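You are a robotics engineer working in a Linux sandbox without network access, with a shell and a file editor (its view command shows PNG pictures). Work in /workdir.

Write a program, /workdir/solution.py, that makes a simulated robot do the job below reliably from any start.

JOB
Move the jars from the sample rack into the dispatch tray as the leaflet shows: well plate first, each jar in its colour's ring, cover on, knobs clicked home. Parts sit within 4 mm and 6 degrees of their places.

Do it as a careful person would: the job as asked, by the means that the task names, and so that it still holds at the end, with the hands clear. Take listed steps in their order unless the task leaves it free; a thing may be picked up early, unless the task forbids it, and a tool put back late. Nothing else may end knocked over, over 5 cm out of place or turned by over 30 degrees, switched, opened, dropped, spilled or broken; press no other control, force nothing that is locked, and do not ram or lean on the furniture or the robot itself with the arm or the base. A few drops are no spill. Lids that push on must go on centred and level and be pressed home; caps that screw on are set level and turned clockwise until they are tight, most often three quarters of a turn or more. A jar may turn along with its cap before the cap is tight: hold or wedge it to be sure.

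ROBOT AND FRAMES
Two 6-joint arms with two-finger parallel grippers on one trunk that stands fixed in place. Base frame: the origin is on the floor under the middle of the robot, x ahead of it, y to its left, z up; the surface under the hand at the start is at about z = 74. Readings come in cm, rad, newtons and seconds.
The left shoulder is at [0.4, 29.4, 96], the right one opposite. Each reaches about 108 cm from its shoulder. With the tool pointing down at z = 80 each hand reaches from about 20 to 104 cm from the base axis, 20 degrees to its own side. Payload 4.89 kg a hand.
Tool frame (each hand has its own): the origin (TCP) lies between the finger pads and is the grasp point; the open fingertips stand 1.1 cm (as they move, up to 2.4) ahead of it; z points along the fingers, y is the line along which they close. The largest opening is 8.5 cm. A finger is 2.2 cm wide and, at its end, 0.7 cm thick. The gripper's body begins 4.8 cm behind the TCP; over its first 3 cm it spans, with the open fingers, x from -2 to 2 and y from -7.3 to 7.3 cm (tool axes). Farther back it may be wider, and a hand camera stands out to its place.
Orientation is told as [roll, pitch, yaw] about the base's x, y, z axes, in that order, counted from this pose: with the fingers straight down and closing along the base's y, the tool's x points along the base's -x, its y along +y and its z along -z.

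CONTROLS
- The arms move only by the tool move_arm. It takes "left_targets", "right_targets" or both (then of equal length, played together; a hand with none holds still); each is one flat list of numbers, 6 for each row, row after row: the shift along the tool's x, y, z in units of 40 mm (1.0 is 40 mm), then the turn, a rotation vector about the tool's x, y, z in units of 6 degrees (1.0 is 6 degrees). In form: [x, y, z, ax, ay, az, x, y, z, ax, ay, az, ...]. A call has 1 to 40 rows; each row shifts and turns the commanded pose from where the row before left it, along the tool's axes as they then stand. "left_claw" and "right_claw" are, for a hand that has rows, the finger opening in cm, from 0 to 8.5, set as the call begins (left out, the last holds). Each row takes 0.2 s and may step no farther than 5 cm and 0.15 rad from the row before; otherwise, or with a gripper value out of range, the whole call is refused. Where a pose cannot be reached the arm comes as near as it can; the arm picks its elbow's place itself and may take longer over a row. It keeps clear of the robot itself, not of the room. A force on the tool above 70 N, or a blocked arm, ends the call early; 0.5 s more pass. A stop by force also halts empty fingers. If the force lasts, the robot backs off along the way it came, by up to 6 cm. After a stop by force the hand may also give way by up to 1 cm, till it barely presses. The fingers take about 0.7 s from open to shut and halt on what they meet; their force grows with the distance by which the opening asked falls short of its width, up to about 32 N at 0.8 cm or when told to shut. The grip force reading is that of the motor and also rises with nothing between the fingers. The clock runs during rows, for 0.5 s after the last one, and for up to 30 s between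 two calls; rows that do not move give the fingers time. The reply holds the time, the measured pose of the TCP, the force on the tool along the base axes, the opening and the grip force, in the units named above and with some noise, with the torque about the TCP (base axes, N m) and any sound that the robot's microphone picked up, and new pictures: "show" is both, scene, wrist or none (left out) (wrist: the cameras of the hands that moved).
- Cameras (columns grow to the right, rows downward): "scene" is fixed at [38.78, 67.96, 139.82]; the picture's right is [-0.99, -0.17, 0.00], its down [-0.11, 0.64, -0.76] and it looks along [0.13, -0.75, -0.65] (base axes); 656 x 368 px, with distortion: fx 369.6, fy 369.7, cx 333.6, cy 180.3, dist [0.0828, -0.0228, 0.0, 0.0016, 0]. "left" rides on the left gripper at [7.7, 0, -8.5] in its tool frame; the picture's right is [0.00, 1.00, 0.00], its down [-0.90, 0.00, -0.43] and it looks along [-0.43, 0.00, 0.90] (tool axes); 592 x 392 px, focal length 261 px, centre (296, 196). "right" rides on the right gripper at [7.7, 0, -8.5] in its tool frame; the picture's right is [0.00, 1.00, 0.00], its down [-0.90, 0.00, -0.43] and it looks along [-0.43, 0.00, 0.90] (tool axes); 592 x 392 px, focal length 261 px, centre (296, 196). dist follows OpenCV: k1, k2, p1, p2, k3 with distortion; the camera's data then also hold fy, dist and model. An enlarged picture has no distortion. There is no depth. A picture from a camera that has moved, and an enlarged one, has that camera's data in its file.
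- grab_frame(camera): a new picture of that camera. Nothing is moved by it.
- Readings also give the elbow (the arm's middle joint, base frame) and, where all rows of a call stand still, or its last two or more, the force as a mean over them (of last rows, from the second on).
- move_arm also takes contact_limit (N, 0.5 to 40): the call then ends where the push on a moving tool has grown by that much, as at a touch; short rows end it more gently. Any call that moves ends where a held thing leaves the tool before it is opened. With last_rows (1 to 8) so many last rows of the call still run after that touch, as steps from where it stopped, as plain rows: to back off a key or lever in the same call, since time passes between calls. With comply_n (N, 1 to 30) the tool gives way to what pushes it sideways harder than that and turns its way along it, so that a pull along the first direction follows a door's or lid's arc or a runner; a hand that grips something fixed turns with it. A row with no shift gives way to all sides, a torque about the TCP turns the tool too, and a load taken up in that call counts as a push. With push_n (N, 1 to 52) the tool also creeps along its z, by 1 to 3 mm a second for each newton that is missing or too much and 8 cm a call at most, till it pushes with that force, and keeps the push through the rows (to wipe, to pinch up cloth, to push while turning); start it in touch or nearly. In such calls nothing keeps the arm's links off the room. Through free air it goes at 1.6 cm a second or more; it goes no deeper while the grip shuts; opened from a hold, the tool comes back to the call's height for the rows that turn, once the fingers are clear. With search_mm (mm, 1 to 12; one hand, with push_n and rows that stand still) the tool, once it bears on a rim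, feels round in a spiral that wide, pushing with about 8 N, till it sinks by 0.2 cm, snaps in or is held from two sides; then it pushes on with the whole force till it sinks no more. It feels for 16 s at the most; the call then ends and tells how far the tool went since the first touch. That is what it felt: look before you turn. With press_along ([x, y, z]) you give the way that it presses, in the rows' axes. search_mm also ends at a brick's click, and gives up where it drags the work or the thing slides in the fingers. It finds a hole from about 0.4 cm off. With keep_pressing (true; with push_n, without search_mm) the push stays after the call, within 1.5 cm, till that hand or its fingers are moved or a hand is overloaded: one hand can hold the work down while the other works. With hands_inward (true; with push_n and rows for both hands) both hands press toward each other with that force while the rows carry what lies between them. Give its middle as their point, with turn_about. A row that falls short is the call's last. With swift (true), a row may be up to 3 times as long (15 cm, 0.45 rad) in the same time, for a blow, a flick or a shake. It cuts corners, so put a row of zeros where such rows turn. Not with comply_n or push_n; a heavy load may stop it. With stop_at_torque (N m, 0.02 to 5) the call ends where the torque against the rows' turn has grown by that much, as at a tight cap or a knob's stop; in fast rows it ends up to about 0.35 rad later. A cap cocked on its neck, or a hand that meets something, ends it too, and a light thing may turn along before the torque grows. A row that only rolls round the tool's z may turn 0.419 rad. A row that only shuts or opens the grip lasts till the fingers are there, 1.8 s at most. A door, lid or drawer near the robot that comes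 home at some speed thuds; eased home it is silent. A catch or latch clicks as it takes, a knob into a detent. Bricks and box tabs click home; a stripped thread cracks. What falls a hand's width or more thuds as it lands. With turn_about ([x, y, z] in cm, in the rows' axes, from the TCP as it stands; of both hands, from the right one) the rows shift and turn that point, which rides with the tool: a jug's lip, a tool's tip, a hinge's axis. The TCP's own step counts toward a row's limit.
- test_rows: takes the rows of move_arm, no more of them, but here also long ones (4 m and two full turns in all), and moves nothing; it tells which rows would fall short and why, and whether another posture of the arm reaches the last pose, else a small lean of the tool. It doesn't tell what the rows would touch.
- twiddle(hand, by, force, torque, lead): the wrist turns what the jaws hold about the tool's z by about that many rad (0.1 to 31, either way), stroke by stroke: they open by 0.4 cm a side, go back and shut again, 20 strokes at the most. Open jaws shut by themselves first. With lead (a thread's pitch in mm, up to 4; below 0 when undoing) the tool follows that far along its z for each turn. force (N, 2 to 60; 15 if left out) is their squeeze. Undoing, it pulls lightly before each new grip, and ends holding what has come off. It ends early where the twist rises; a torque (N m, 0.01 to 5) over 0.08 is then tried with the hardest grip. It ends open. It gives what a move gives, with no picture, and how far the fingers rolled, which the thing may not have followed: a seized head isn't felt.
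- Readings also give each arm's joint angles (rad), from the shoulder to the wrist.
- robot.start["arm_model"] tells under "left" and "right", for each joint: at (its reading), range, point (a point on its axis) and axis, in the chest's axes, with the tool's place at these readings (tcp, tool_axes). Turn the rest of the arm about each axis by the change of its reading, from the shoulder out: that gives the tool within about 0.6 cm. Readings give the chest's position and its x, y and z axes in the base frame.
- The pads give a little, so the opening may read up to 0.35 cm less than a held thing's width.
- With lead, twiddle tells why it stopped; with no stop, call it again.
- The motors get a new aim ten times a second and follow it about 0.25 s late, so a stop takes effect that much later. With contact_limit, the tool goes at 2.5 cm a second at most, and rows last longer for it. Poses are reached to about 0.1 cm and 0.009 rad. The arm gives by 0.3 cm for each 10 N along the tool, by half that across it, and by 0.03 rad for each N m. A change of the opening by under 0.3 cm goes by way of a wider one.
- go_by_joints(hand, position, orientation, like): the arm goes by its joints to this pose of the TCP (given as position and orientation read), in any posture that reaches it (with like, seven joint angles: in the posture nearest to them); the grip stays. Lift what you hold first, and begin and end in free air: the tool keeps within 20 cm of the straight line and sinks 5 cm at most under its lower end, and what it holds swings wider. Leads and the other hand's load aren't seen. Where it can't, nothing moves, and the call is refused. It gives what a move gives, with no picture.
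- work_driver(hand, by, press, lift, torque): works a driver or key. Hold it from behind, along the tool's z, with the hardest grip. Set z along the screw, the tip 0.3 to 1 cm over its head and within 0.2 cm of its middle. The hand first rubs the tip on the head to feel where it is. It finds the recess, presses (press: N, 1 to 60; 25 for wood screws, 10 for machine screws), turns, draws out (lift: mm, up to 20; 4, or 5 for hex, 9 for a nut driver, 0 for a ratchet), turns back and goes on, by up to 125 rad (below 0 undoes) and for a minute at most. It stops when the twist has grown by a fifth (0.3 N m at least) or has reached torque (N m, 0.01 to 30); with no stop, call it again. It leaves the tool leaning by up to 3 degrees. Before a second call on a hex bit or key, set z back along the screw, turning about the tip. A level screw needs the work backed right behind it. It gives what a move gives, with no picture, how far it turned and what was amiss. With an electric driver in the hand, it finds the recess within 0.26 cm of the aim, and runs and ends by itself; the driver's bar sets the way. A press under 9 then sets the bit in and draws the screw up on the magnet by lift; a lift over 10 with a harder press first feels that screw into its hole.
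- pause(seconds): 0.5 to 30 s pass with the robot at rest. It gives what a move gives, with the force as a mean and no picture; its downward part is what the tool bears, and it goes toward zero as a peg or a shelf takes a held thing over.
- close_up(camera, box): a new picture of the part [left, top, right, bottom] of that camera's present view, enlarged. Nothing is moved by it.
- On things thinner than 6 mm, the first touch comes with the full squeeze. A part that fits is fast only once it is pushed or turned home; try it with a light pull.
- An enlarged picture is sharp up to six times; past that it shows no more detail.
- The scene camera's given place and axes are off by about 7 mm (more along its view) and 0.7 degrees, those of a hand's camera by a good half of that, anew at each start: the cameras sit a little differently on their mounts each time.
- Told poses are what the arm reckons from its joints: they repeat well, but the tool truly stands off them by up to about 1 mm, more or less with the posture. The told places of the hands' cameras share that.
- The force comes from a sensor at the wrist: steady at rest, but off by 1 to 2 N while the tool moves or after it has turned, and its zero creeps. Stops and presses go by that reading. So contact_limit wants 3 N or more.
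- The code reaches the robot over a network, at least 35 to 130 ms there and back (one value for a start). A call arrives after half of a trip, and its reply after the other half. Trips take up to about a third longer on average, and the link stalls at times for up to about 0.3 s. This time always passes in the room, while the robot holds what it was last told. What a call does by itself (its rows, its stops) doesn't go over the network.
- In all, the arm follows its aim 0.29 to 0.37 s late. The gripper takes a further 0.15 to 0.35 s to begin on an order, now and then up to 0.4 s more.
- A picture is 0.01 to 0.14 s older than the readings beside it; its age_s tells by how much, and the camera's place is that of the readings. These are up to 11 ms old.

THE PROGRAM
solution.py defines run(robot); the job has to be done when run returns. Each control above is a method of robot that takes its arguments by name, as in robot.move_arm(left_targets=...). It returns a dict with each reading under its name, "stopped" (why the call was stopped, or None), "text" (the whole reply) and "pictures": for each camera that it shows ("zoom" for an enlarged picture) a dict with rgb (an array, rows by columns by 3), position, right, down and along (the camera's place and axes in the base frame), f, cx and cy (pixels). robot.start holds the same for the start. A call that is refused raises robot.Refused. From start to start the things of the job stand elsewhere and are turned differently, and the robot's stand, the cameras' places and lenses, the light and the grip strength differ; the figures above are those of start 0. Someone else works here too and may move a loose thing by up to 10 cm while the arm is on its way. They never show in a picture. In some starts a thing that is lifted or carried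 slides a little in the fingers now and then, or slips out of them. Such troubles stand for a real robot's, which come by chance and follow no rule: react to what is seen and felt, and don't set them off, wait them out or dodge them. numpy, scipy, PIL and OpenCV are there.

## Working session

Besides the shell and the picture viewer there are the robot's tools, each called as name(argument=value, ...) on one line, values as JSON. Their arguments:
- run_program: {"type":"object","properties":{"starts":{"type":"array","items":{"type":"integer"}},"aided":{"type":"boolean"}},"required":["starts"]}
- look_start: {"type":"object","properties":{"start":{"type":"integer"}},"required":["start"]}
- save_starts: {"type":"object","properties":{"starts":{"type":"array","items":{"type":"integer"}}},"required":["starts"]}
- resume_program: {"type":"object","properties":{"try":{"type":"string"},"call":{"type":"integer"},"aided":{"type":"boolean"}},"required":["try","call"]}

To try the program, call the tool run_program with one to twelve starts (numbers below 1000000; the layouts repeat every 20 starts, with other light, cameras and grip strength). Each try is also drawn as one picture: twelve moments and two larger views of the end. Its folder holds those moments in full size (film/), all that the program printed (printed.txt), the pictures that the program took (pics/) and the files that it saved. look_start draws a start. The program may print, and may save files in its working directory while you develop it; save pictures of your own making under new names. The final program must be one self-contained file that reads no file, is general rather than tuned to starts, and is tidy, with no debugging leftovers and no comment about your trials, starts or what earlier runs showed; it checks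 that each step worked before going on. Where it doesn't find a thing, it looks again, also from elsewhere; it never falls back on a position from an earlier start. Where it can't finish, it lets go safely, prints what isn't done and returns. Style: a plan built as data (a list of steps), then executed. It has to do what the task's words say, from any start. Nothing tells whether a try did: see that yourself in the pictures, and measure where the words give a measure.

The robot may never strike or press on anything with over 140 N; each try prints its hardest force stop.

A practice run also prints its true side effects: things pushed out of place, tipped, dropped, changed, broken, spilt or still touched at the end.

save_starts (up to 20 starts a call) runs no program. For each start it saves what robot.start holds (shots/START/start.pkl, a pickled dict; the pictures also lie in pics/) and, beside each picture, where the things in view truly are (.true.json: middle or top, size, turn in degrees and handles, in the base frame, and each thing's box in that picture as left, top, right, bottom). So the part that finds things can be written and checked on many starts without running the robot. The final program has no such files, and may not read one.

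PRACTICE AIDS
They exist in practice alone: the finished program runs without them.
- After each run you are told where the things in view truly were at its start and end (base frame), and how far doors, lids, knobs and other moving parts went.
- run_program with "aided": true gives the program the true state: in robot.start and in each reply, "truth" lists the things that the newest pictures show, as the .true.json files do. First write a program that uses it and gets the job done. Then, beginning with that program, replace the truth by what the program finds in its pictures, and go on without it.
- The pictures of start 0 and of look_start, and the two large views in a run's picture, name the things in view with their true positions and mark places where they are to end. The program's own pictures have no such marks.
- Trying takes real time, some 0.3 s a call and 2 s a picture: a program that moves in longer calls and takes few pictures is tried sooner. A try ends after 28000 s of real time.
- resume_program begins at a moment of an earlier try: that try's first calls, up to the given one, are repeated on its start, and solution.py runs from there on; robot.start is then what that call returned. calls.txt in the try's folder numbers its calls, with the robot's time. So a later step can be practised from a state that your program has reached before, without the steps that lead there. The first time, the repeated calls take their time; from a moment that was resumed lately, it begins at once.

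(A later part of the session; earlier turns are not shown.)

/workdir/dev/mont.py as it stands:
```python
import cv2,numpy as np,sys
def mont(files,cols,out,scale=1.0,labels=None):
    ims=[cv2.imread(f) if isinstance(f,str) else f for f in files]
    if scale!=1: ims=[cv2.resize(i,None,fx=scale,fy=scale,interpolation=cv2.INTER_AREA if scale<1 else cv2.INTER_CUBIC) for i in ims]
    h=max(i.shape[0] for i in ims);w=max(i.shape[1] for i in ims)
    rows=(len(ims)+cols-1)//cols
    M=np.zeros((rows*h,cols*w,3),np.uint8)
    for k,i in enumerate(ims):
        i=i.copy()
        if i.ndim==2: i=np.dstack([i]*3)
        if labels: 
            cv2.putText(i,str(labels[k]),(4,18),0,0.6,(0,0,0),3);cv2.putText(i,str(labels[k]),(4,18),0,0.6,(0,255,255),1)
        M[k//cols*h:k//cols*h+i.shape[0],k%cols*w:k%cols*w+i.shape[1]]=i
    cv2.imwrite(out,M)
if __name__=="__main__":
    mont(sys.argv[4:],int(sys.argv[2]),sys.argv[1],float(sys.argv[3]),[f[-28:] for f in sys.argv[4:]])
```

run_program(starts=[107,108,109,110,111,112,113])

```text
start 107: the program ran to its end; ended at 550 s after 267 calls; force stops 0; side effects: none; picture: runs/030_start107/film.png
truly, at the start (base frame, cm): dispatch tray middle [45.6, 12.9, 77.6], turned -10.0 degrees; well plate middle [44.7, 31.6, 74.7], turned 171.0 degrees; red powder jar middle [56.0, 0.2, 76.6], turned -24.0 degrees; orange powder jar middle [63.8, -13.4, 77.0], turned -112.0 degrees; yellow powder jar middle [75.3, -21.2, 76.6], turned -105.0 degrees; green powder jar middle [52.8, -13.8, 77.0], turned -158.0 degrees; blue powder jar middle [69.3, -13.2, 77.0], turned -89.0 degrees; purple powder jar middle [45.9, -21.3, 76.6], turned -14.0 degrees; pink powder jar middle [79.3, -14.4, 76.6], turned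 104.0 degrees; black powder jar middle [47.3, -7.6, 76.6], turned -77.0 degrees; jar cover middle [67.5, 13.0, 75.3], turned -90.0 degrees; press knob middle [49.3, -1.3, 74.9], turned 53.0 degrees; press knob middle [25.8, -0.1, 74.9], turned 46.0 degrees; teal t-shirt middle [56.9, -33.6, 78.6], its own corners (two of the hem, then the upper outer ends) [[66.7, -37.9, 74.2], [63.5, -36.0, 74.1], [66.5, -29.6, 77.1], [66.5, -31.1, 74.4]], the middle of its top edge [51.0, -31.5, 81.9], 12% lying open; sample rack middle [60.9, -10.7, 74.8], turned 2.0 degrees; leaflet middle [84.6, 13.0, 87.3], turned -92.0 degrees
truly, at the end (base frame, cm): dispatch tray middle [45.7, 12.8, 77.6], turned -10.0 degrees; well plate middle [45.7, 12.7, 75.4], turned -10.0 degrees; red powder jar middle [38.5, 16.6, 77.3], turned -58.0 degrees; orange powder jar middle [43.7, 15.7, 77.3], turned -116.0 degrees; yellow powder jar middle [48.7, 14.9, 77.3], turned -164.0 degrees; green powder jar middle [53.8, 14.1, 77.3], turned -132.0 degrees; blue powder jar middle [37.6, 11.2, 77.3], turned -113.0 degrees; purple powder jar middle [42.9, 10.4, 77.3], turned 6.0 degrees; pink powder jar middle [47.9, 9.6, 77.3], turned 79.0 degrees; black powder jar middle [53.0, 8.7, 77.3], turned -41.0 degrees; jar cover middle [45.7, 12.9, 81.2], turned -10.0 degrees; press knob middle [33.9, 14.8, 81.2], turned 9.0 degrees; press knob middle [57.4, 10.8, 81.2], turned 1.0 degrees; teal t-shirt middle [56.9, -33.6, 78.6], its own corners (two of the hem, then the upper outer ends) [[66.7, -37.9, 74.2], [63.5, -36.0, 74.1], [66.5, -29.6, 77.1], [66.5, -31.1, 74.4]], the middle of its top edge [51.0, -31.5, 81.9], 12% lying open
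The tray is packed.

start 108: the program ran to its end; ended at 536 s after 266 calls; force stops 0; side effects: none; picture: runs/030_start108/film.png
truly, at the start (base frame, cm): dispatch tray middle [52.4, 19.5, 77.6], turned -91.0 degrees; well plate middle [57.3, 41.0, 74.7], turned -2.0 degrees; red powder jar middle [35.3, -9.2, 76.6], turned 20.0 degrees; orange powder jar middle [40.1, 6.6, 76.6], turned 76.0 degrees; yellow powder jar middle [67.0, -2.3, 77.0], turned 15.0 degrees; green powder jar middle [48.1, -15.2, 76.6], turned -60.0 degrees; blue powder jar middle [68.4, -7.6, 77.0], turned -77.0 degrees; purple powder jar middle [61.7, -3.6, 77.0], turned -8.0 degrees; pink powder jar middle [78.6, -8.9, 76.6], turned 103.0 degrees; black powder jar middle [51.0, -6.4, 77.0], turned -54.0 degrees; jar cover middle [68.2, 19.7, 75.3], turned -91.0 degrees; press knob middle [30.3, 3.6, 74.9], turned 131.0 degrees; press knob middle [38.4, 20.7, 74.9], turned 95.0 degrees; teal t-shirt middle [56.9, -28.6, 78.6], its own corners (two of the hem, then the upper outer ends) [[66.7, -32.9, 74.2], [63.5, -31.0, 74.1], [66.5, -24.6, 77.1], [66.5, -26.1, 74.4]], the middle of its top edge [51.0, -26.5, 81.9], 12% lying open; sample rack middle [59.7, -7.0, 74.8], turned 14.0 degrees; leaflet middle [86.3, 21.0, 87.3], turned -85.0 degrees
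truly, at the end (base frame, cm): dispatch tray middle [52.3, 19.5, 77.6], turned -91.0 degrees; well plate middle [52.2, 19.4, 75.4], turned -91.0 degrees; red powder jar middle [55.0, 27.2, 77.3], turned 109.0 degrees; orange powder jar middle [55.0, 22.0, 77.3], turned 60.0 degrees; yellow powder jar middle [54.9, 16.7, 77.3], turned 40.0 degrees; green powder jar middle [54.9, 11.5, 77.3], turned -85.0 degrees; blue powder jar middle [49.5, 27.1, 77.3], turned 3.0 degrees; purple powder jar middle [49.6, 22.0, 77.3], turned 51.0 degrees; pink powder jar middle [49.5, 16.9, 77.3], turned 142.0 degrees; black powder jar middle [49.5, 11.6, 77.3], turned -55.0 degrees; jar cover middle [52.4, 19.5, 81.2], turned -90.0 degrees; press knob middle [52.5, 31.4, 81.2], turned -150.0 degrees; press knob middle [52.2, 7.6, 81.2], turned 80.0 degrees; teal t-shirt middle [56.9, -28.6, 78.6], its own corners (two of the hem, then the upper outer ends) [[66.7, -32.9, 74.2], [63.5, -31.0, 74.1], [66.5, -24.6, 77.1], [66.5, -26.1, 74.4]], the middle of its top edge [51.0, -26.5, 81.9], 12% lying open
The tray is packed.

start 109: the program ran to its end; ended at 592 s after 271 calls; force stops 0; side effects: none; picture: runs/030_start109/film.png
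truly, at the start (base frame, cm): dispatch tray middle [41.3, 13.5, 77.6], turned -179.0 degrees; well plate middle [45.1, 37.6, 74.7], turned 17.0 degrees; red powder jar middle [93.8, -7.6, 76.6], turned 3.0 degrees; orange powder jar middle [49.4, -10.6, 76.6], turned -90.0 degrees; yellow powder jar middle [74.8, -2.2, 77.0], turned 1.0 degrees; green powder jar middle [52.2, -2.3, 76.6], turned 11.0 degrees; blue powder jar middle [79.5, -16.1, 76.6], turned -143.0 degrees; purple powder jar middle [62.1, 13.7, 76.6], turned 88.0 degrees; pink powder jar middle [35.3, -13.1, 76.6], turned 161.0 degrees; black powder jar middle [42.4, -1.4, 76.6], turned 6.0 degrees; jar cover middle [72.2, 18.7, 75.3], turned -85.0 degrees; press knob middle [36.5, 0.1, 74.9], turned -97.0 degrees; press knob middle [56.4, 24.7, 74.9], turned 35.0 degrees; teal t-shirt middle [61.9, -28.6, 78.6], its own corners (two of the hem, then the upper outer ends) [[71.7, -32.9, 74.2], [68.5, -31.0, 74.1], [71.5, -24.6, 77.1], [71.5, -26.1, 74.4]], the middle of its top edge [56.0, -26.5, 81.9], 12% lying open; sample rack middle [66.5, -5.0, 74.8], turned 0.0 degrees; leaflet middle [92.0, 20.2, 87.3], turned -89.0 degrees
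truly, at the end (base frame, cm): dispatch tray middle [41.4, 13.4, 77.6], turned -179.0 degrees; well plate middle [41.5, 13.4, 75.4], turned -179.0 degrees; red powder jar middle [49.3, 11.0, 77.3], turned -11.0 degrees; orange powder jar middle [44.2, 10.8, 77.3], turned -4.0 degrees; yellow powder jar middle [39.1, 10.6, 77.3], turned -2.0 degrees; green powder jar middle [33.8, 10.5, 77.3], turned 3.0 degrees; blue powder jar middle [49.2, 16.3, 77.3], turned -97.0 degrees; purple powder jar middle [44.1, 16.1, 77.3], turned 95.0 degrees; pink powder jar middle [38.8, 16.0, 77.3], turned -168.0 degrees; black powder jar middle [33.6, 16.0, 77.3], turned -34.0 degrees; jar cover middle [41.5, 13.5, 81.2], turned 1.0 degrees; press knob middle [29.5, 13.2, 81.2], turned -86.0 degrees; press knob middle [53.3, 13.7, 81.2], turned -54.0 degrees
The tray is packed.

start 110: the program ran to its end; ended at 510 s after 261 calls; force stops 0; side effects: none; picture: runs/030_start110/film.png
truly, at the start (base frame, cm): dispatch tray middle [55.0, 17.6, 77.6], turned -86.0 degrees; well plate middle [61.4, 41.7, 74.7], turned 3.0 degrees; red powder jar middle [32.2, 15.6, 76.6], turned -154.0 degrees; orange powder jar middle [68.4, -9.6, 77.0], turned -113.0 degrees; yellow powder jar middle [73.8, -3.9, 77.0], turned 2.0 degrees; green powder jar middle [34.0, 7.1, 76.6], turned 153.0 degrees; blue powder jar middle [73.9, -9.4, 77.0], turned -90.0 degrees; purple powder jar middle [84.4, -12.6, 76.6], turned 19.0 degrees; pink powder jar middle [62.9, -9.7, 77.0], turned -136.0 degrees; black powder jar middle [57.3, -4.3, 77.0], turned -67.0 degrees; jar cover middle [71.0, 14.7, 75.3], turned -91.0 degrees; press knob middle [49.7, -6.7, 74.9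], turned -103.0 degrees; press knob middle [41.4, 20.5, 74.9], turned 47.0 degrees; teal t-shirt middle [61.9, -28.6, 78.6], its own corners (two of the hem, then the upper outer ends) [[71.7, -32.9, 74.2], [68.5, -31.0, 74.1], [71.5, -24.6, 77.1], [71.5, -26.1, 74.4]], the middle of its top edge [56.0, -26.5, 81.9], 12% lying open; sample rack middle [65.6, -6.9, 74.8], turned 1.0 degrees; leaflet middle [89.5, 14.2, 87.3], turned -90.0 degrees
truly, at the end (base frame, cm): dispatch tray middle [54.8, 17.8, 77.6], turned -85.0 degrees; well plate middle [54.9, 17.7, 75.4], turned -85.0 degrees; red powder jar middle [56.8, 25.7, 77.3], turned -88.0 degrees; orange powder jar middle [57.3, 20.4, 77.3], turned -28.0 degrees; yellow powder jar middle [57.7, 15.3, 77.3], turned 13.0 degrees; green powder jar middle [58.2, 10.1, 77.3], turned 138.0 degrees; blue powder jar middle [51.6, 25.2, 77.3], turned -125.0 degrees; purple powder jar middle [51.9, 20.0, 77.3], turned 10.0 degrees; pink powder jar middle [52.5, 14.8, 77.3], turned 174.0 degrees; black powder jar middle [52.8, 9.5, 77.3], turned -51.0 degrees; jar cover middle [54.9, 17.7, 81.2], turned -85.0 degrees; press knob middle [53.7, 29.6, 81.2], turned -14.0 degrees; press knob middle [55.9, 5.9, 81.2], turned 47.0 degrees
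The tray is packed.

start 111: the program ran to its end; ended at 565 s after 273 calls; force stops 0; side effects: none; picture: runs/030_start111/film.png
truly, at the start (base frame, cm): dispatch tray middle [58.6, 9.8, 77.6], turned -88.0 degrees; well plate middle [61.7, 33.1, 74.7], turned 2.0 degrees; red powder jar middle [63.3, -10.0, 77.0], turned -48.0 degrees; orange powder jar middle [49.4, -11.7, 76.6], turned 95.0 degrees; yellow powder jar middle [85.0, -19.7, 76.6], turned 154.0 degrees; green powder jar middle [57.5, -15.2, 77.0], turned -163.0 degrees; blue powder jar middle [42.3, -24.3, 76.6], turned 91.0 degrees; purple powder jar middle [67.2, -24.8, 76.6], turned 114.0 degrees; pink powder jar middle [34.6, 5.0, 76.6], turned -130.0 degrees; black powder jar middle [45.0, -4.8, 76.6], turned -26.0 degrees; jar cover middle [72.5, 8.0, 75.3], turned -90.0 degrees; press knob middle [37.4, -10.7, 74.9], turned -111.0 degrees; press knob middle [44.2, 8.5, 74.9], turned -83.0 degrees; teal t-shirt middle [61.9, -38.6, 78.6], its own corners (two of the hem, then the upper outer ends) [[71.7, -42.9, 74.2], [68.5, -41.0, 74.1], [71.6, -34.6, 77.1], [71.5, -36.0, 74.4]], the middle of its top edge [56.0, -36.4, 81.9], 12% lying open; sample rack middle [65.9, -12.9, 74.8], turned -3.0 degrees
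truly, at the end (base frame, cm): dispatch tray middle [58.6, 9.7, 77.6], turned -88.0 degrees; well plate middle [58.7, 9.8, 75.4], turned -88.0 degrees; red powder jar middle [61.1, 17.8, 77.3], turned -91.0 degrees; orange powder jar middle [61.4, 12.4, 77.3], turned 57.0 degrees; yellow powder jar middle [61.5, 7.3, 77.3], turned -173.0 degrees; green powder jar middle [61.7, 2.1, 77.3], turned -121.0 degrees; blue powder jar middle [55.6, 17.6, 77.3], turned 113.0 degrees; purple powder jar middle [55.8, 12.3, 77.3], turned 166.0 degrees; pink powder jar middle [56.1, 7.1, 77.3], turned -168.0 degrees; black powder jar middle [56.2, 1.9, 77.3], turned 31.0 degrees; jar cover middle [58.7, 9.8, 81.2], turned -88.0 degrees; press knob middle [59.1, -2.2, 81.2], turned -99.0 degrees; press knob middle [58.2, 21.6, 81.2], turned -51.0 degrees; teal t-shirt middle [61.9, -38.6, 78.6], its own corners (two of the hem, then the upper outer ends) [[71.7, -42.9, 74.2], [68.5, -41.0, 74.1], [71.6, -34.6, 77.1], [71.5, -36.0, 74.4]], the middle of its top edge [56.0, -36.4, 81.9], 12% lying open
The tray is packed.

start 112: the program ran to its end; ended at 543 s after 270 calls; force stops 0; side effects: none; picture: runs/030_start112/film.png
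truly, at the start (base frame, cm): dispatch tray middle [68.6, 23.9, 77.6], turned -91.0 degrees; well plate middle [73.3, 46.3, 74.7], turned 2.0 degrees; red powder jar middle [53.8, 27.4, 76.6], turned 58.0 degrees; orange powder jar middle [46.7, -0.1, 76.6], turned -25.0 degrees; yellow powder jar middle [85.0, 4.4, 77.0], turned 4.0 degrees; green powder jar middle [53.3, -1.9, 76.6], turned 77.0 degrees; blue powder jar middle [85.3, -1.1, 77.0], turned -88.0 degrees; purple powder jar middle [50.2, 17.0, 76.6], turned 92.0 degrees; pink powder jar middle [61.6, -0.8, 76.6], turned 119.0 degrees; black powder jar middle [94.7, -8.6, 76.6], turned 169.0 degrees; jar cover middle [82.5, 22.3, 75.3], turned -90.0 degrees; press knob middle [71.2, -9.1, 74.9], turned -161.0 degrees; press knob middle [56.0, 10.9, 74.9], turned -7.0 degrees; teal t-shirt middle [71.9, -23.6, 78.6], its own corners (two of the hem, then the upper outer ends) [[81.7, -27.9, 74.2], [78.5, -26.0, 74.1], [81.5, -19.6, 77.1], [81.5, -21.1, 74.4]], the middle of its top edge [66.0, -21.5, 81.9], 12% lying open; sample rack middle [76.9, 1.1, 74.8], turned 3.0 degrees
truly, at the end (base frame, cm): dispatch tray middle [64.5, 25.3, 77.6], turned -91.0 degrees; well plate middle [64.3, 25.3, 75.4], turned -91.0 degrees; red powder jar middle [67.2, 33.0, 77.3], turned 17.0 degrees; orange powder jar middle [67.0, 27.8, 77.3], turned -76.0 degrees; yellow powder jar middle [66.8, 22.6, 77.3], turned 9.0 degrees; green powder jar middle [66.9, 17.4, 77.3], turned 91.0 degrees; blue powder jar middle [61.7, 33.1, 77.3], turned 5.0 degrees; purple powder jar middle [61.8, 27.9, 77.3], turned 136.0 degrees; pink powder jar middle [61.6, 22.7, 77.3], turned 139.0 degrees; black powder jar middle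 [61.5, 17.5, 77.3], turned 108.0 degrees; jar cover middle [64.4, 25.3, 81.2], turned -91.0 degrees; press knob middle [64.7, 37.2, 81.2], turned -112.0 degrees; press knob middle [64.2, 13.4, 81.2], turned 36.0 degrees
The tray is packed.

start 113: the program ran to its end; ended at 547 s after 267 calls; force stops 0; side effects: none; picture: runs/030_start113/film.png
truly, at the start (base frame, cm): dispatch tray middle [62.2, 23.8, 77.6], turned -96.0 degrees; well plate middle [69.5, 45.6, 74.7], turned -1.0 degrees; red powder jar middle [56.5, 4.6, 76.6], turned -84.0 degrees; orange powder jar middle [54.7, -3.7, 76.6], turned -160.0 degrees; yellow powder jar middle [94.3, -7.0, 76.6], turned -80.0 degrees; green powder jar middle [37.7, 3.6, 76.6], turned -89.0 degrees; blue powder jar middle [73.9, -8.3, 76.6], turned -27.0 degrees; purple powder jar middle [74.3, 2.8, 77.0], turned -22.0 degrees; pink powder jar middle [63.3, -8.1, 76.6], turned -21.0 degrees; black powder jar middle [48.1, 13.1, 76.6], turned 17.0 degrees; jar cover middle [77.5, 23.0, 75.3], turned -90.0 degrees; press knob middle [44.9, -13.5, 74.9], turned 116.0 degrees; press knob middle [50.8, 29.0, 74.9], turned -171.0 degrees; teal t-shirt middle [66.9, -23.6, 78.6], its own corners (two of the hem, then the upper outer ends) [[76.7, -27.9, 74.2], [73.5, -26.0, 74.1], [76.5, -19.6, 77.1], [76.5, -21.1, 74.4]], the middle of its top edge [61.0, -21.5, 81.9], 12% lying open; sample rack middle [71.5, 0.0, 74.8], turned 0.0 degrees
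truly, at the end (base frame, cm): dispatch tray middle [62.3, 23.7, 77.6], turned -96.0 degrees; well plate middle [62.3, 23.7, 75.4], turned -96.0 degrees; red powder jar middle [65.8, 31.1, 77.3], turned -130.0 degrees; orange powder jar middle [65.4, 25.9, 77.3], turned -166.0 degrees; yellow powder jar middle [64.8, 20.8, 77.3], turned -52.0 degrees; green powder jar middle [64.3, 15.6, 77.3], turned -115.0 degrees; blue powder jar middle [60.5, 31.6, 77.3], turned 82.0 degrees; purple powder jar middle [60.0, 26.5, 77.3], turned -48.0 degrees; pink powder jar middle [59.4, 21.4, 77.3], turned 13.0 degrees; black powder jar middle [58.8, 16.2, 77.3], turned 17.0 degrees; jar cover middle [62.3, 23.6, 81.2], turned -96.0 degrees; press knob middle [61.0, 11.9, 81.2], turned 140.0 degrees; press knob middle [63.6, 35.6, 81.2], turned -92.0 degrees
The tray is packed.
```

```bash
cd /workdir && ls runs/030_start112 runs/030_start112/pics | head -60; cat runs/030_start112/printed.txt; head -60 runs/030_start112/calls.txt | cut -c1-160; cat dev/lib.py | head -60
```

```text
runs/030_start112:
calls.txt
film
film.png
pics
printed.txt
solution.py

runs/030_start112/pics:
000_left.json
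000_left.png
000_right.json
000_right.png
000_scene.json
000_scene.png
006_left.json
006_left.png
009_left.json
009_left.png
011_left.json
011_left.png
014_left.json
014_left.png
016_left.json
016_left.png
019_zoom.json
019_zoom.png
021_zoom.json
021_zoom.png
024_zoom.json
024_zoom.png
027_zoom.json
027_zoom.png
029_zoom.json
029_zoom.png
032_left.json
032_left.png
035_left.json
035_left.png
039_left.json
039_left.png
045_left.json
045_left.png
048_left.json
048_left.png
051_left.json
051_left.png
054_left.json
054_left.png
056_left.json
056_left.png
057_left.json
057_left.png
061_left.json
061_left.png
065_left.json
065_left.png
069_zoom.json
069_zoom.png
072_zoom.json
The tray is packed.
1 1.4 s move_arm
2 2.6 s move_arm
3 7.2 s move_arm
4 9.6 s move_arm
5 9.7 s grab_frame
6 12.7 s move_arm
7 12.7 s grab_frame
8 15.4 s move_arm
9 15.4 s grab_frame
10 18.7 s move_arm
11 18.8 s grab_frame
12 21.8 s move_arm
13 21.9 s grab_frame
14 46.6 s move_arm
15 46.7 s close_up
16 49.0 s move_arm
17 49.1 s close_up
18 51.8 s move_arm
19 51.9 s close_up
20 60.1 s move_arm
21 60.2 s close_up
22 63.1 s move_arm
23 63.2 s close_up
24 83.5 s move_arm
25 83.6 s grab_frame
26 85.5 s move_arm
27 88.5 s move_arm
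28 88.6 s grab_frame
29 90.7 s move_arm
30 92.7 s move_arm
31 92.8 s grab_frame
32 94.4 s move_arm
33 96.2 s move_arm
34 103.5 s move_arm
35 103.6 s grab_frame
36 110.8 s move_arm
37 110.8 s grab_frame
38 117.3 s move_arm
39 117.4 s grab_frame
40 124.5 s move_arm
41 124.6 s grab_frame
42 128.8 s move_arm
43 128.9 s grab_frame
44 129.1 s grab_frame
45 130.9 s move_arm
46 135.9 s move_arm
47 135.9 s grab_frame
48 137.8 s move_arm
49 139.9 s move_arm
50 142.2 s move_arm
51 142.3 s grab_frame
52 147.3 s move_arm
53 154.4 s move_arm
54 154.4 s close_up
55 156.7 s move_arm
56 156.8 s close_up
57 159.5 s move_arm
58 159.6 s close_up
59 167.9 s move_arm
60 168.0 s close_up
import sys,glob,json,pickle,time
sys.path.insert(0,'/workdir/dev')
from mont import mont
import types
S=types.ModuleType('S');sys.modules['S']=S
exec(compile(''.join(open(f).read() for f in sorted(glob.glob('/workdir/src/*.py'))),'sol','exec'),S.__dict__)
from S import *
np.set_printoptions(precision=3,suppress=True,linewidth=160)
def mkview(pic,m=np.zeros(6),opening=8.5,white=None,table=74.):
    told=raised(camera_pose(pic),-table)
    return View(pic,told@motion(m),told@inverse(CAMERA_MOUNT),finger_balls(opening),white)
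def truth_poses(things):
    out={}
    for t in things:
        n=t['name']
        if 'yaw' not in t: continue
        T=frame((*t['centre'][:2],t['foot_top_z'][0]-74),np.radians(t['yaw']))
        k={'dispatch tray':'tray','well plate':'plate','jar cover':'cover','sample rack':'rack','leaflet':'leaflet','press knob':'knob'}.get(n,n.split()[0])
        if k=='leaflet': T=T@frame((0,-9.65,0))
        out.setdefault(k,[]).append(T)
    return out
def bgr(v): return (v.rgb*v.white).clip(0,255).astype(np.uint8)[...,::-1].copy()
def load_rec(path):
    r=pickle.load(open(path+'/rec.pkl','rb'))
    for p in r['pics']: p['rgb']=cv2.imdecode(p['png'],cv2.IMREAD_COLOR)
    return r
def draw_fit(v,shape,pose,img=None,col=(0,0,255),scale=1):
    img=bgr(v) if img is None else img
    if scale!=1 and img.shape[1]==v.lens.size[0]: img=cv2.resize(img,None,fx=scale,fy=scale,interpolation=cv2.INTER_CUBIC)
    pts=silhouette(v,shape.outline,pose)[0] if shape.outline else placed(pose,np.concatenate([at_height(p.points,p.height) for p in shape.patches]))
    for x,y in (v.pixels(pts)+0.5)*scale-0.5:
        if 0<=x<img.shape[1]-1 and 0<=y<img.shape[0]-1: img[int(round(y)),int(round(x))]=col
    return img
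class FakeRobot:
    def __init__(s,start): s.start=start
def job_at(rec,call=None):
    job=Job(FakeRobot(rec['start'])); st=rec['states'][call or max(rec['states'])]
    for t,x in zip(job.table.things,st['things']): t.pose,t.lost,t.packed=x
    for h,x in zip(job.hands,st['hands']):
        vars(h).update(x); h.held=None if x['held'] is None else job.table.things[x['held']]
    job.table.cloth=rec['cloth']; return job
def view_of(rec,n):
    p=[p for p in rec['pics'] if p['n']==n][0]
    white=None
    if p['kind']=='close_up': white=rec['states'][n]['hands'][p['side']=='right']['white']
    return mkview(p,step_between(np.eye(4),rec['cal'][p['side']][0]),p['width'],white)
def show_fit(v,shape,pose,scale=2,win=0.3):
    img=cv2.resize(bgr(v),None,fx=scale,fy=scale,interpolation=cv2.INTER_CUBIC)
    pts,ac=silhouette(v,shape.outline,pose); sh=v.shows(pts)
    tol=max(1.2*v.pixel_size(pts),0.05)
    off,st=edge_offsets(v,pts,ac,shape.outline.contrast,max(win,2.2*tol))
    for (x,y),o,s,k in zip((v.pixels(pts)+0.5)*scale-0.5,off,st,sh):
        if k: cv2.circle(img,(int(round(x)),int(round(y))),1,(0,255,0) if abs(o)<tol and s>0.12 else (0,0,255) if s>0.12 else (255,0,0),-1)
    return img,off,st,sh
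```

View /workdir/runs/030_start112/film.png

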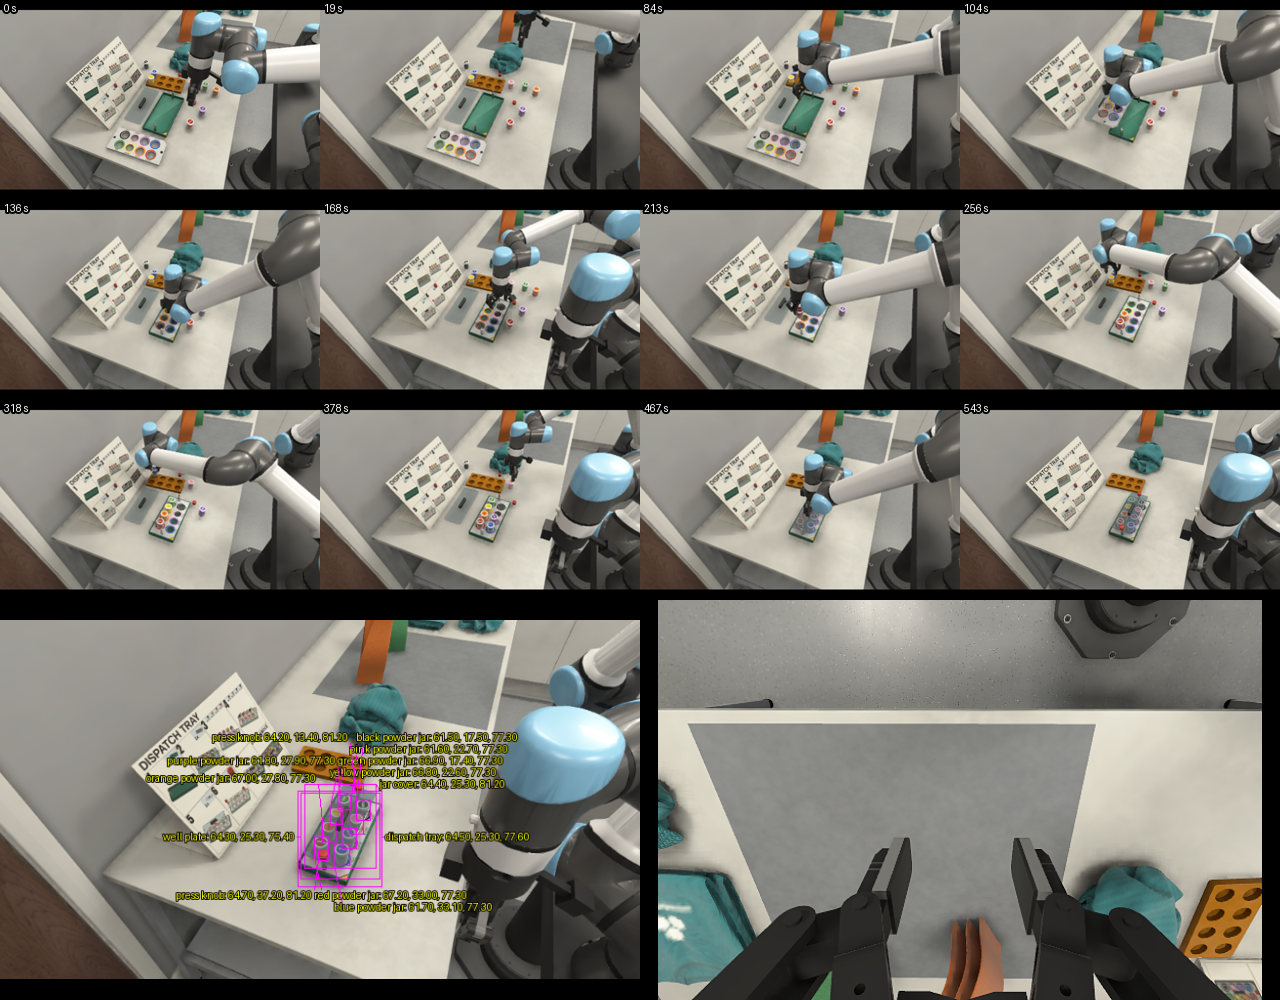

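run_program(starts=[114,115,116,117,118,119,120])

```text
start 114: the program ran to its end; ended at 1010 s after 443 calls; force stops 0; side effects: none; picture: runs/031_start114/film.png
truly, at the start (base frame, cm): dispatch tray middle [54.0, 15.3, 77.6], turned -89.0 degrees; well plate middle [57.2, 38.6, 74.7], turned 4.0 degrees; red powder jar middle [36.3, 16.7, 76.6], turned -20.0 degrees; orange powder jar middle [76.8, -12.7, 76.6], turned 35.0 degrees; yellow powder jar middle [69.5, -6.9, 77.0], turned -2.0 degrees; green powder jar middle [52.7, -11.4, 77.0], turned -163.0 degrees; blue powder jar middle [70.5, -21.4, 76.6], turned -112.0 degrees; purple powder jar middle [64.0, -6.6, 77.0], turned -25.0 degrees; pink powder jar middle [34.1, -4.2, 76.6], turned 103.0 degrees; black powder jar middle [36.1, -17.5, 76.6], turned -50.0 degrees; jar cover middle [69.3, 16.6, 75.3], turned -91.0 degrees; press knob middle [37.4, -23.9, 74.9], turned -12.0 degrees; press knob middle [45.3, -8.2, 74.9], turned 154.0 degrees; teal t-shirt middle [56.9, -33.6, 78.6], its own corners (two of the hem, then the upper outer ends) [[66.7, -37.9, 74.2], [63.5, -36.0, 74.1], [66.6, -29.6, 77.1], [66.5, -31.0, 74.4]], the middle of its top edge [51.0, -31.4, 81.9], 12% lying open; sample rack middle [61.1, -9.2, 74.8], turned -3.0 degrees; leaflet middle [87.9, 17.2, 87.3], turned -89.0 degrees
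truly, at the end (base frame, cm): dispatch tray middle [54.1, 15.4, 77.6], turned -89.0 degrees; well plate middle [54.0, 15.3, 75.4], turned -89.0 degrees; red powder jar middle [56.5, 23.2, 77.3], turned 47.0 degrees; orange powder jar middle [56.7, 17.9, 77.3], turned 112.0 degrees; yellow powder jar middle [56.9, 12.8, 77.3], turned 83.0 degrees; green powder jar middle [56.9, 7.6, 77.3], turned 94.0 degrees; blue powder jar middle [51.2, 23.1, 77.3], turned -76.0 degrees; purple powder jar middle [51.3, 17.9, 77.3], turned 21.0 degrees; pink powder jar middle [51.3, 12.8, 77.3], turned 54.0 degrees; black powder jar middle [51.5, 7.4, 77.3], turned 59.0 degrees; jar cover middle [54.1, 15.4, 81.2], turned -89.0 degrees; press knob middle [54.3, 3.5, 81.2], turned 10.0 degrees; press knob middle [53.8, 27.3, 81.2], turned -109.0 degrees; teal t-shirt middle [56.9, -33.6, 78.6], its own corners (two of the hem, then the upper outer ends) [[66.7, -37.9, 74.2], [63.5, -36.0, 74.1], [66.6, -29.6, 77.1], [66.5, -31.0, 74.4]], the middle of its top edge [51.0, -31.4, 81.9], 12% lying open
While trying to set the well plate into the tray: the well plate has left the fingers.
While trying to set the well plate into the tray: the well plate did not go home.
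While trying to set the green jar into its ring: the green jar has left the fingers.
While trying to set the black jar into its ring: the black jar has left the fingers.
The tray is packed.

start 115: the program ran to its end; ended at 552 s after 269 calls; force stops 0; side effects: none; picture: runs/031_start115/film.png
truly, at the start (base frame, cm): dispatch tray middle [63.7, 8.2, 77.6], turned -89.0 degrees; well plate middle [59.6, 32.5, 74.7], turned -5.0 degrees; red powder jar middle [53.6, -9.2, 76.6], turned 84.0 degrees; orange powder jar middle [73.0, -17.0, 77.0], turned -117.0 degrees; yellow powder jar middle [95.6, -17.8, 76.6], turned 113.0 degrees; green powder jar middle [41.6, -5.3, 76.6], turned 139.0 degrees; blue powder jar middle [78.5, -17.4, 77.0], turned -94.0 degrees; purple powder jar middle [50.1, -2.8, 76.6], turned 79.0 degrees; pink powder jar middle [67.5, -16.7, 77.0], turned -140.0 degrees; black powder jar middle [52.6, -24.6, 76.6], turned -17.0 degrees; jar cover middle [77.5, 8.0, 75.3], turned -90.0 degrees; press knob middle [54.1, 16.5, 74.9], turned -114.0 degrees; press knob middle [50.4, 11.5, 74.9], turned -76.0 degrees; teal t-shirt middle [66.9, -38.6, 78.6], its own corners (two of the hem, then the upper outer ends) [[76.7, -42.9, 74.2], [73.5, -41.0, 74.1], [76.6, -34.6, 77.1], [76.5, -36.0, 74.4]], the middle of its top edge [61.0, -36.4, 81.9], 12% lying open; sample rack middle [70.4, -14.1, 74.8], turned -3.0 degrees
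truly, at the end (base frame, cm): dispatch tray middle [64.0, 8.2, 77.6], turned -89.0 degrees; well plate middle [64.1, 8.2, 75.4], turned -89.0 degrees; red powder jar middle [66.7, 16.0, 77.3], turned 50.0 degrees; orange powder jar middle [66.7, 10.8, 77.3], turned -26.0 degrees; yellow powder jar middle [66.8, 5.6, 77.3], turned 178.0 degrees; green powder jar middle [67.0, 0.4, 77.3], turned 130.0 degrees; blue powder jar middle [61.2, 15.9, 77.3], turned -123.0 degrees; purple powder jar middle [61.5, 10.8, 77.3], turned 121.0 degrees; pink powder jar middle [61.6, 5.5, 77.3], turned 146.0 degrees; black powder jar middle [61.5, 0.4, 77.3], turned -67.0 degrees; jar cover middle [64.1, 8.2, 81.2], turned -89.0 degrees; press knob middle [64.1, -3.7, 81.2], turned -153.0 degrees; press knob middle [63.9, 20.1, 81.2], turned -56.0 degrees
The tray is packed.

start 116: the program ran to its end; ended at 681 s after 294 calls; force stops 0; side effects: none; picture: runs/031_start116/film.png
truly, at the start (base frame, cm): dispatch tray middle [52.0, 2.5, 77.6], turned -94.0 degrees; well plate middle [46.3, 25.7, 74.7], turned 6.0 degrees; red powder jar middle [40.5, -7.8, 76.6], turned 96.0 degrees; orange powder jar middle [83.0, -27.9, 76.6], turned 87.0 degrees; yellow powder jar middle [69.8, -17.3, 77.0], turned 1.0 degrees; green powder jar middle [49.1, -29.4, 76.6], turned -83.0 degrees; blue powder jar middle [69.8, -22.8, 77.0], turned -91.0 degrees; purple powder jar middle [41.0, -26.4, 76.6], turned 37.0 degrees; pink powder jar middle [58.8, -22.8, 77.0], turned -137.0 degrees; black powder jar middle [86.1, -19.0, 76.6], turned -166.0 degrees; jar cover middle [68.6, 4.1, 75.3], turned 95.0 degrees; press knob middle [31.9, -11.9, 74.9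], turned -82.0 degrees; press knob middle [33.7, -17.3, 74.9], turned -119.0 degrees; teal t-shirt middle [56.9, -43.6, 78.6], its own corners (two of the hem, then the upper outer ends) [[66.7, -47.9, 74.2], [63.5, -46.0, 74.1], [66.5, -39.6, 77.1], [66.5, -41.1, 74.4]], the middle of its top edge [51.0, -41.5, 81.9], 12% lying open; leaflet middle [86.9, 6.9, 87.3], turned -88.0 degrees; sample rack middle [61.5, -20.0, 74.8], turned 0.0 degrees
truly, at the end (base frame, cm): dispatch tray middle [54.7, 4.3, 77.6], turned -94.0 degrees; well plate middle [54.6, 4.3, 75.4], turned -94.0 degrees; red powder jar middle [57.9, 12.1, 77.3], turned 29.0 degrees; orange powder jar middle [57.6, 6.9, 77.3], turned 69.0 degrees; yellow powder jar middle [57.2, 1.6, 77.3], turned 8.0 degrees; green powder jar middle [56.9, -3.7, 77.3], turned 88.0 degrees; blue powder jar middle [52.5, 12.4, 77.3], turned -76.0 degrees; purple powder jar middle [52.1, 7.0, 77.3], turned 47.0 degrees; pink powder jar middle [51.7, 1.9, 77.3], turned -72.0 degrees; black powder jar middle [51.4, -3.3, 77.3], turned -110.0 degrees; jar cover middle [54.7, 4.3, 81.2], turned 86.0 degrees; press knob middle [55.5, 16.2, 81.2], turned 160.0 degrees; press knob middle [53.8, -7.5, 81.2], turned -52.0 degrees; teal t-shirt middle [56.9, -43.6, 78.6], its own corners (two of the hem, then the upper outer ends) [[66.7, -47.9, 74.2], [63.5, -46.0, 74.1], [66.5, -39.6, 77.1], [66.5, -41.1, 74.4]], the middle of its top edge [51.0, -41.5, 81.9], 12% lying open
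The tray is packed.

start 117: the program ran to its end; ended at 501 s after 262 calls; force stops 0; side effects: none; picture: runs/031_start117/film.png
truly, at the start (base frame, cm): dispatch tray middle [52.5, 20.1, 77.6], turned -92.0 degrees; well plate middle [53.4, 43.3, 74.7], turned -176.0 degrees; red powder jar middle [39.5, -9.1, 76.6], turned 128.0 degrees; orange powder jar middle [63.3, -5.6, 77.0], turned -111.0 degrees; yellow powder jar middle [80.5, -12.8, 76.6], turned -40.0 degrees; green powder jar middle [34.5, 8.5, 76.6], turned -106.0 degrees; blue powder jar middle [67.6, -14.9, 76.6], turned 173.0 degrees; purple powder jar middle [31.6, -1.0, 76.6], turned 131.0 degrees; pink powder jar middle [57.8, -5.9, 77.0], turned -134.0 degrees; black powder jar middle [52.0, -0.7, 77.0], turned -65.0 degrees; jar cover middle [68.0, 18.9, 75.3], turned -93.0 degrees; press knob middle [40.2, -0.7, 74.9], turned 32.0 degrees; press knob middle [39.4, 25.0, 74.9], turned 59.0 degrees; teal t-shirt middle [56.9, -28.6, 78.6], its own corners (two of the hem, then the upper outer ends) [[66.7, -32.9, 74.2], [63.5, -31.0, 74.1], [66.6, -24.6, 77.1], [66.5, -26.0, 74.4]], the middle of its top edge [51.0, -26.4, 81.9], 12% lying open; sample rack middle [60.4, -3.0, 74.8], turned 3.0 degrees; leaflet middle [85.2, 16.3, 87.3], turned -88.0 degrees
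truly, at the end (base frame, cm): dispatch tray middle [52.5, 20.1, 77.6], turned -92.0 degrees; well plate middle [52.5, 20.1, 75.4], turned -92.0 degrees; red powder jar middle [55.5, 27.8, 77.3], turned -144.0 degrees; orange powder jar middle [55.3, 22.5, 77.3], turned -38.0 degrees; yellow powder jar middle [55.1, 17.4, 77.3], turned -1.0 degrees; green powder jar middle [54.9, 12.2, 77.3], turned -123.0 degrees; blue powder jar middle [50.1, 28.0, 77.3], turned 121.0 degrees; purple powder jar middle [50.0, 22.7, 77.3], turned 179.0 degrees; pink powder jar middle [49.8, 17.5, 77.3], turned -26.0 degrees; black powder jar middle [49.5, 12.3, 77.3], turned -12.0 degrees; jar cover middle [52.4, 20.0, 81.2], turned -92.0 degrees; press knob middle [52.1, 8.2, 81.2], turned 0.0 degrees; press knob middle [52.8, 32.0, 81.2], turned 97.0 degrees; teal t-shirt middle [56.9, -28.6, 78.6], its own corners (two of the hem, then the upper outer ends) [[66.7, -32.9, 74.2], [63.5, -31.0, 74.1], [66.6, -24.6, 77.1], [66.5, -26.0, 74.4]], the middle of its top edge [51.0, -26.4, 81.9], 12% lying open
The tray is packed.

start 118: the program ran to its end; ended at 562 s after 270 calls; force stops 0; side effects: none; picture: runs/031_start118/film.png
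truly, at the start (base frame, cm): dispatch tray middle [57.5, 13.0, 77.6], turned -90.0 degrees; well plate middle [60.3, 35.0, 74.7], turned 0.0 degrees; red powder jar middle [45.5, 15.7, 76.6], turned -158.0 degrees; orange powder jar middle [76.6, -22.0, 76.6], turned -116.0 degrees; yellow powder jar middle [75.2, -6.6, 77.0], turned 0.0 degrees; green powder jar middle [29.6, -4.7, 76.6], turned 98.0 degrees; blue powder jar middle [75.1, -12.1, 77.0], turned -92.0 degrees; purple powder jar middle [41.7, -2.7, 76.6], turned -137.0 degrees; pink powder jar middle [88.3, -16.7, 76.6], turned 29.0 degrees; black powder jar middle [58.7, -6.2, 77.0], turned -69.0 degrees; jar cover middle [70.7, 11.3, 75.3], turned -89.0 degrees; press knob middle [52.7, -19.8, 74.9], turned 98.0 degrees; press knob middle [47.5, -5.6, 74.9], turned 69.0 degrees; teal t-shirt middle [61.9, -33.6, 78.6], its own corners (two of the hem, then the upper outer ends) [[71.7, -37.9, 74.2], [68.5, -36.0, 74.1], [71.5, -29.6, 77.1], [71.5, -31.1, 74.4]], the middle of its top edge [56.0, -31.5, 81.9], 12% lying open; sample rack middle [66.9, -9.2, 74.8], turned -1.0 degrees; leaflet middle [91.5, 16.9, 87.3], turned -89.0 degrees
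truly, at the end (base frame, cm): dispatch tray middle [57.5, 13.0, 77.6], turned -90.0 degrees; well plate middle [57.6, 12.9, 75.4], turned -90.0 degrees; red powder jar middle [60.3, 20.7, 77.3], turned -83.0 degrees; orange powder jar middle [60.3, 15.5, 77.3], turned -101.0 degrees; yellow powder jar middle [60.3, 10.3, 77.3], turned 5.0 degrees; green powder jar middle [60.3, 5.1, 77.3], turned 83.0 degrees; blue powder jar middle [54.9, 20.6, 77.3], turned -127.0 degrees; purple powder jar middle [55.0, 15.4, 77.3], turned -123.0 degrees; pink powder jar middle [54.9, 10.2, 77.3], turned 19.0 degrees; black powder jar middle [55.0, 5.0, 77.3], turned -35.0 degrees; jar cover middle [57.6, 13.0, 81.2], turned -90.0 degrees; press knob middle [57.5, 1.1, 81.2], turned 103.0 degrees; press knob middle [57.5, 24.9, 81.2], turned 100.0 degrees; teal t-shirt middle [61.9, -33.6, 78.6], its own corners (two of the hem, then the upper outer ends) [[71.7, -37.9, 74.2], [68.5, -36.0, 74.1], [71.5, -29.6, 77.1], [71.5, -31.1, 74.4]], the middle of its top edge [56.0, -31.5, 81.9], 12% lying open
The tray is packed.

start 119: the program ran to its end; ended at 529 s after 264 calls; force stops 0; side effects: none; picture: runs/031_start119/film.png
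truly, at the start (base frame, cm): dispatch tray middle [57.9, 20.0, 77.6], turned -92.0 degrees; well plate middle [53.7, 43.6, 74.7], turned -1.0 degrees; red powder jar middle [39.8, 20.4, 76.6], turned -52.0 degrees; orange powder jar middle [71.5, -15.0, 76.6], turned -75.0 degrees; yellow powder jar middle [81.4, -14.3, 76.6], turned 88.0 degrees; green powder jar middle [62.2, -12.6, 76.6], turned 134.0 degrees; blue powder jar middle [82.6, -7.7, 76.6], turned 96.0 degrees; purple powder jar middle [69.3, -2.2, 77.0], turned -22.0 degrees; pink powder jar middle [39.2, 4.9, 76.6], turned -149.0 degrees; black powder jar middle [46.1, -1.0, 76.6], turned -42.0 degrees; jar cover middle [72.7, 16.6, 75.3], turned -94.0 degrees; press knob middle [46.7, 5.2, 74.9], turned 114.0 degrees; press knob middle [48.4, -9.5, 74.9], turned 107.0 degrees; teal t-shirt middle [61.9, -28.6, 78.6], its own corners (two of the hem, then the upper outer ends) [[71.7, -32.9, 74.2], [68.5, -31.0, 74.1], [71.5, -24.6, 77.1], [71.5, -26.1, 74.4]], the middle of its top edge [56.0, -26.5, 81.9], 12% lying open; leaflet middle [91.5, 19.2, 87.3], turned -92.0 degrees; sample rack middle [66.5, -5.0, 74.8], turned 0.0 degrees
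truly, at the end (base frame, cm): dispatch tray middle [57.9, 20.0, 77.6], turned -92.0 degrees; well plate middle [57.8, 20.1, 75.4], turned -92.0 degrees; red powder jar middle [60.8, 27.8, 77.3], turned 11.0 degrees; orange powder jar middle [60.8, 22.6, 77.3], turned -72.0 degrees; yellow powder jar middle [60.5, 17.3, 77.3], turned 116.0 degrees; green powder jar middle [60.2, 12.1, 77.3], turned 121.0 degrees; blue powder jar middle [55.3, 27.9, 77.3], turned -160.0 degrees; purple powder jar middle [55.2, 22.7, 77.3], turned 2.0 degrees; pink powder jar middle [54.9, 17.5, 77.3], turned -126.0 degrees; black powder jar middle [54.8, 12.3, 77.3], turned -13.0 degrees; jar cover middle [57.9, 20.0, 81.2], turned -92.0 degrees; press knob middle [58.3, 31.9, 81.2], turned -152.0 degrees; press knob middle [57.5, 8.1, 81.2], turned 146.0 degrees
The tray is packed.

start 120: the program ran to its end; ended at 824 s after 384 calls; force stops 0; side effects: none; picture: runs/031_start120/film.png
truly, at the start (base frame, cm): dispatch tray middle [43.9, 3.9, 77.6], turned 126.0 degrees; well plate middle [54.2, 27.4, 74.7], turned 1.0 degrees; red powder jar middle [83.5, -29.1, 76.6], turned -131.0 degrees; orange powder jar middle [63.8, -23.4, 77.0], turned -120.0 degrees; yellow powder jar middle [69.8, -18.5, 77.0], turned -5.0 degrees; green powder jar middle [52.8, -22.3, 77.0], turned -166.0 degrees; blue powder jar middle [69.2, -24.0, 77.0], turned -97.0 degrees; purple powder jar middle [64.3, -17.9, 77.0], turned -28.0 degrees; pink powder jar middle [79.9, -18.8, 76.6], turned -42.0 degrees; black powder jar middle [37.7, -31.8, 76.6], turned -91.0 degrees; jar cover middle [66.5, 2.3, 75.3], turned -86.0 degrees; press knob middle [77.1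, -30.7, 74.9], turned 59.0 degrees; press knob middle [29.3, -18.5, 74.9], turned 54.0 degrees; teal t-shirt middle [56.9, -43.6, 78.6], its own corners (two of the hem, then the upper outer ends) [[66.7, -47.9, 74.2], [63.5, -46.0, 74.1], [66.6, -39.6, 77.1], [66.5, -41.0, 74.4]], the middle of its top edge [51.0, -41.4, 81.9], 12% lying open; sample rack middle [61.3, -20.4, 74.8], turned -6.0 degrees; leaflet middle [85.7, 10.0, 87.3], turned -89.0 degrees
truly, at the end (base frame, cm): dispatch tray middle [43.9, 3.9, 77.6], turned 126.0 degrees; well plate middle [43.9, 3.8, 75.4], turned 126.0 degrees; red powder jar middle [46.3, -4.1, 77.3], turned -126.0 degrees; orange powder jar middle [43.1, 0.0, 77.3], turned -35.0 degrees; yellow powder jar middle [40.1, 4.2, 77.3], turned -4.0 degrees; green powder jar middle [37.1, 8.5, 77.3], turned -150.0 degrees; blue powder jar middle [50.7, -1.1, 77.3], turned 27.0 degrees; purple powder jar middle [47.6, 3.3, 77.3], turned -25.0 degrees; pink powder jar middle [44.5, 7.4, 77.3], turned -12.0 degrees; black powder jar middle [41.5, 11.5, 77.3], turned -56.0 degrees; jar cover middle [43.9, 3.9, 81.2], turned -55.0 degrees; press knob middle [37.0, 13.6, 81.2], turned -143.0 degrees; teal t-shirt middle [56.9, -43.6, 78.6], its own corners (two of the hem, then the upper outer ends) [[66.7, -47.9, 74.2], [63.5, -46.0, 74.1], [66.6, -39.6, 77.1], [66.5, -41.0, 74.4]], the middle of its top edge [51.0, -41.4, 81.9], 12% lying open
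While trying to set the blue jar into its ring: the blue jar has left the fingers.
While trying to click the second knob home: the knob has left the fingers.
The tray is packed.
```

```bash
cd /workdir && cat dev/mont.py; ls runs/031_start120/pics/*.png | tail -8; tail -25 runs/031_start120/calls.txt
```

```text
import cv2,numpy as np,sys
def mont(files,cols,out,scale=1.0,labels=None):
    ims=[cv2.imread(f) if isinstance(f,str) else f for f in files]
    if scale!=1: ims=[cv2.resize(i,None,fx=scale,fy=scale,interpolation=cv2.INTER_AREA if scale<1 else cv2.INTER_CUBIC) for i in ims]
    h=max(i.shape[0] for i in ims);w=max(i.shape[1] for i in ims)
    rows=(len(ims)+cols-1)//cols
    M=np.zeros((rows*h,cols*w,3),np.uint8)
    for k,i in enumerate(ims):
        i=i.copy()
        if i.ndim==2: i=np.dstack([i]*3)
        if labels: 
            cv2.putText(i,str(labels[k]),(4,18),0,0.6,(0,0,0),3);cv2.putText(i,str(labels[k]),(4,18),0,0.6,(0,255,255),1)
        M[k//cols*h:k//cols*h+i.shape[0],k%cols*w:k%cols*w+i.shape[1]]=i
    cv2.imwrite(out,M)
if __name__=="__main__":
    mont(sys.argv[4:],int(sys.argv[2]),sys.argv[1],float(sys.argv[3]),[f[-28:] for f in sys.argv[4:]])
runs/031_start120/pics/406_zoom.png
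runs/031_start120/pics/408_right.png
runs/031_start120/pics/409_zoom.png
runs/031_start120/pics/412_zoom.png
runs/031_start120/pics/417_right.png
runs/031_start120/pics/418_zoom.png
runs/031_start120/pics/421_zoom.png
runs/031_start120/pics/427_right.png
360 779.8 s move_arm
361 780.0 s close_up
362 782.6 s move_arm
363 782.8 s close_up
364 788.7 s move_arm
365 788.8 s grab_frame
366 789.1 s close_up
367 791.4 s move_arm
368 793.4 s move_arm
369 793.5 s close_up
370 795.1 s move_arm
371 796.9 s move_arm
372 802.9 s move_arm
373 803.0 s grab_frame
374 803.2 s close_up
375 804.6 s move_arm
376 807.1 s move_arm
377 807.2 s close_up
378 808.6 s move_arm
379 809.6 s move_arm
380 811.4 s move_arm
381 813.6 s move_arm
382 817.5 s move_arm
383 817.6 s grab_frame
384 824.1 s move_arm
```

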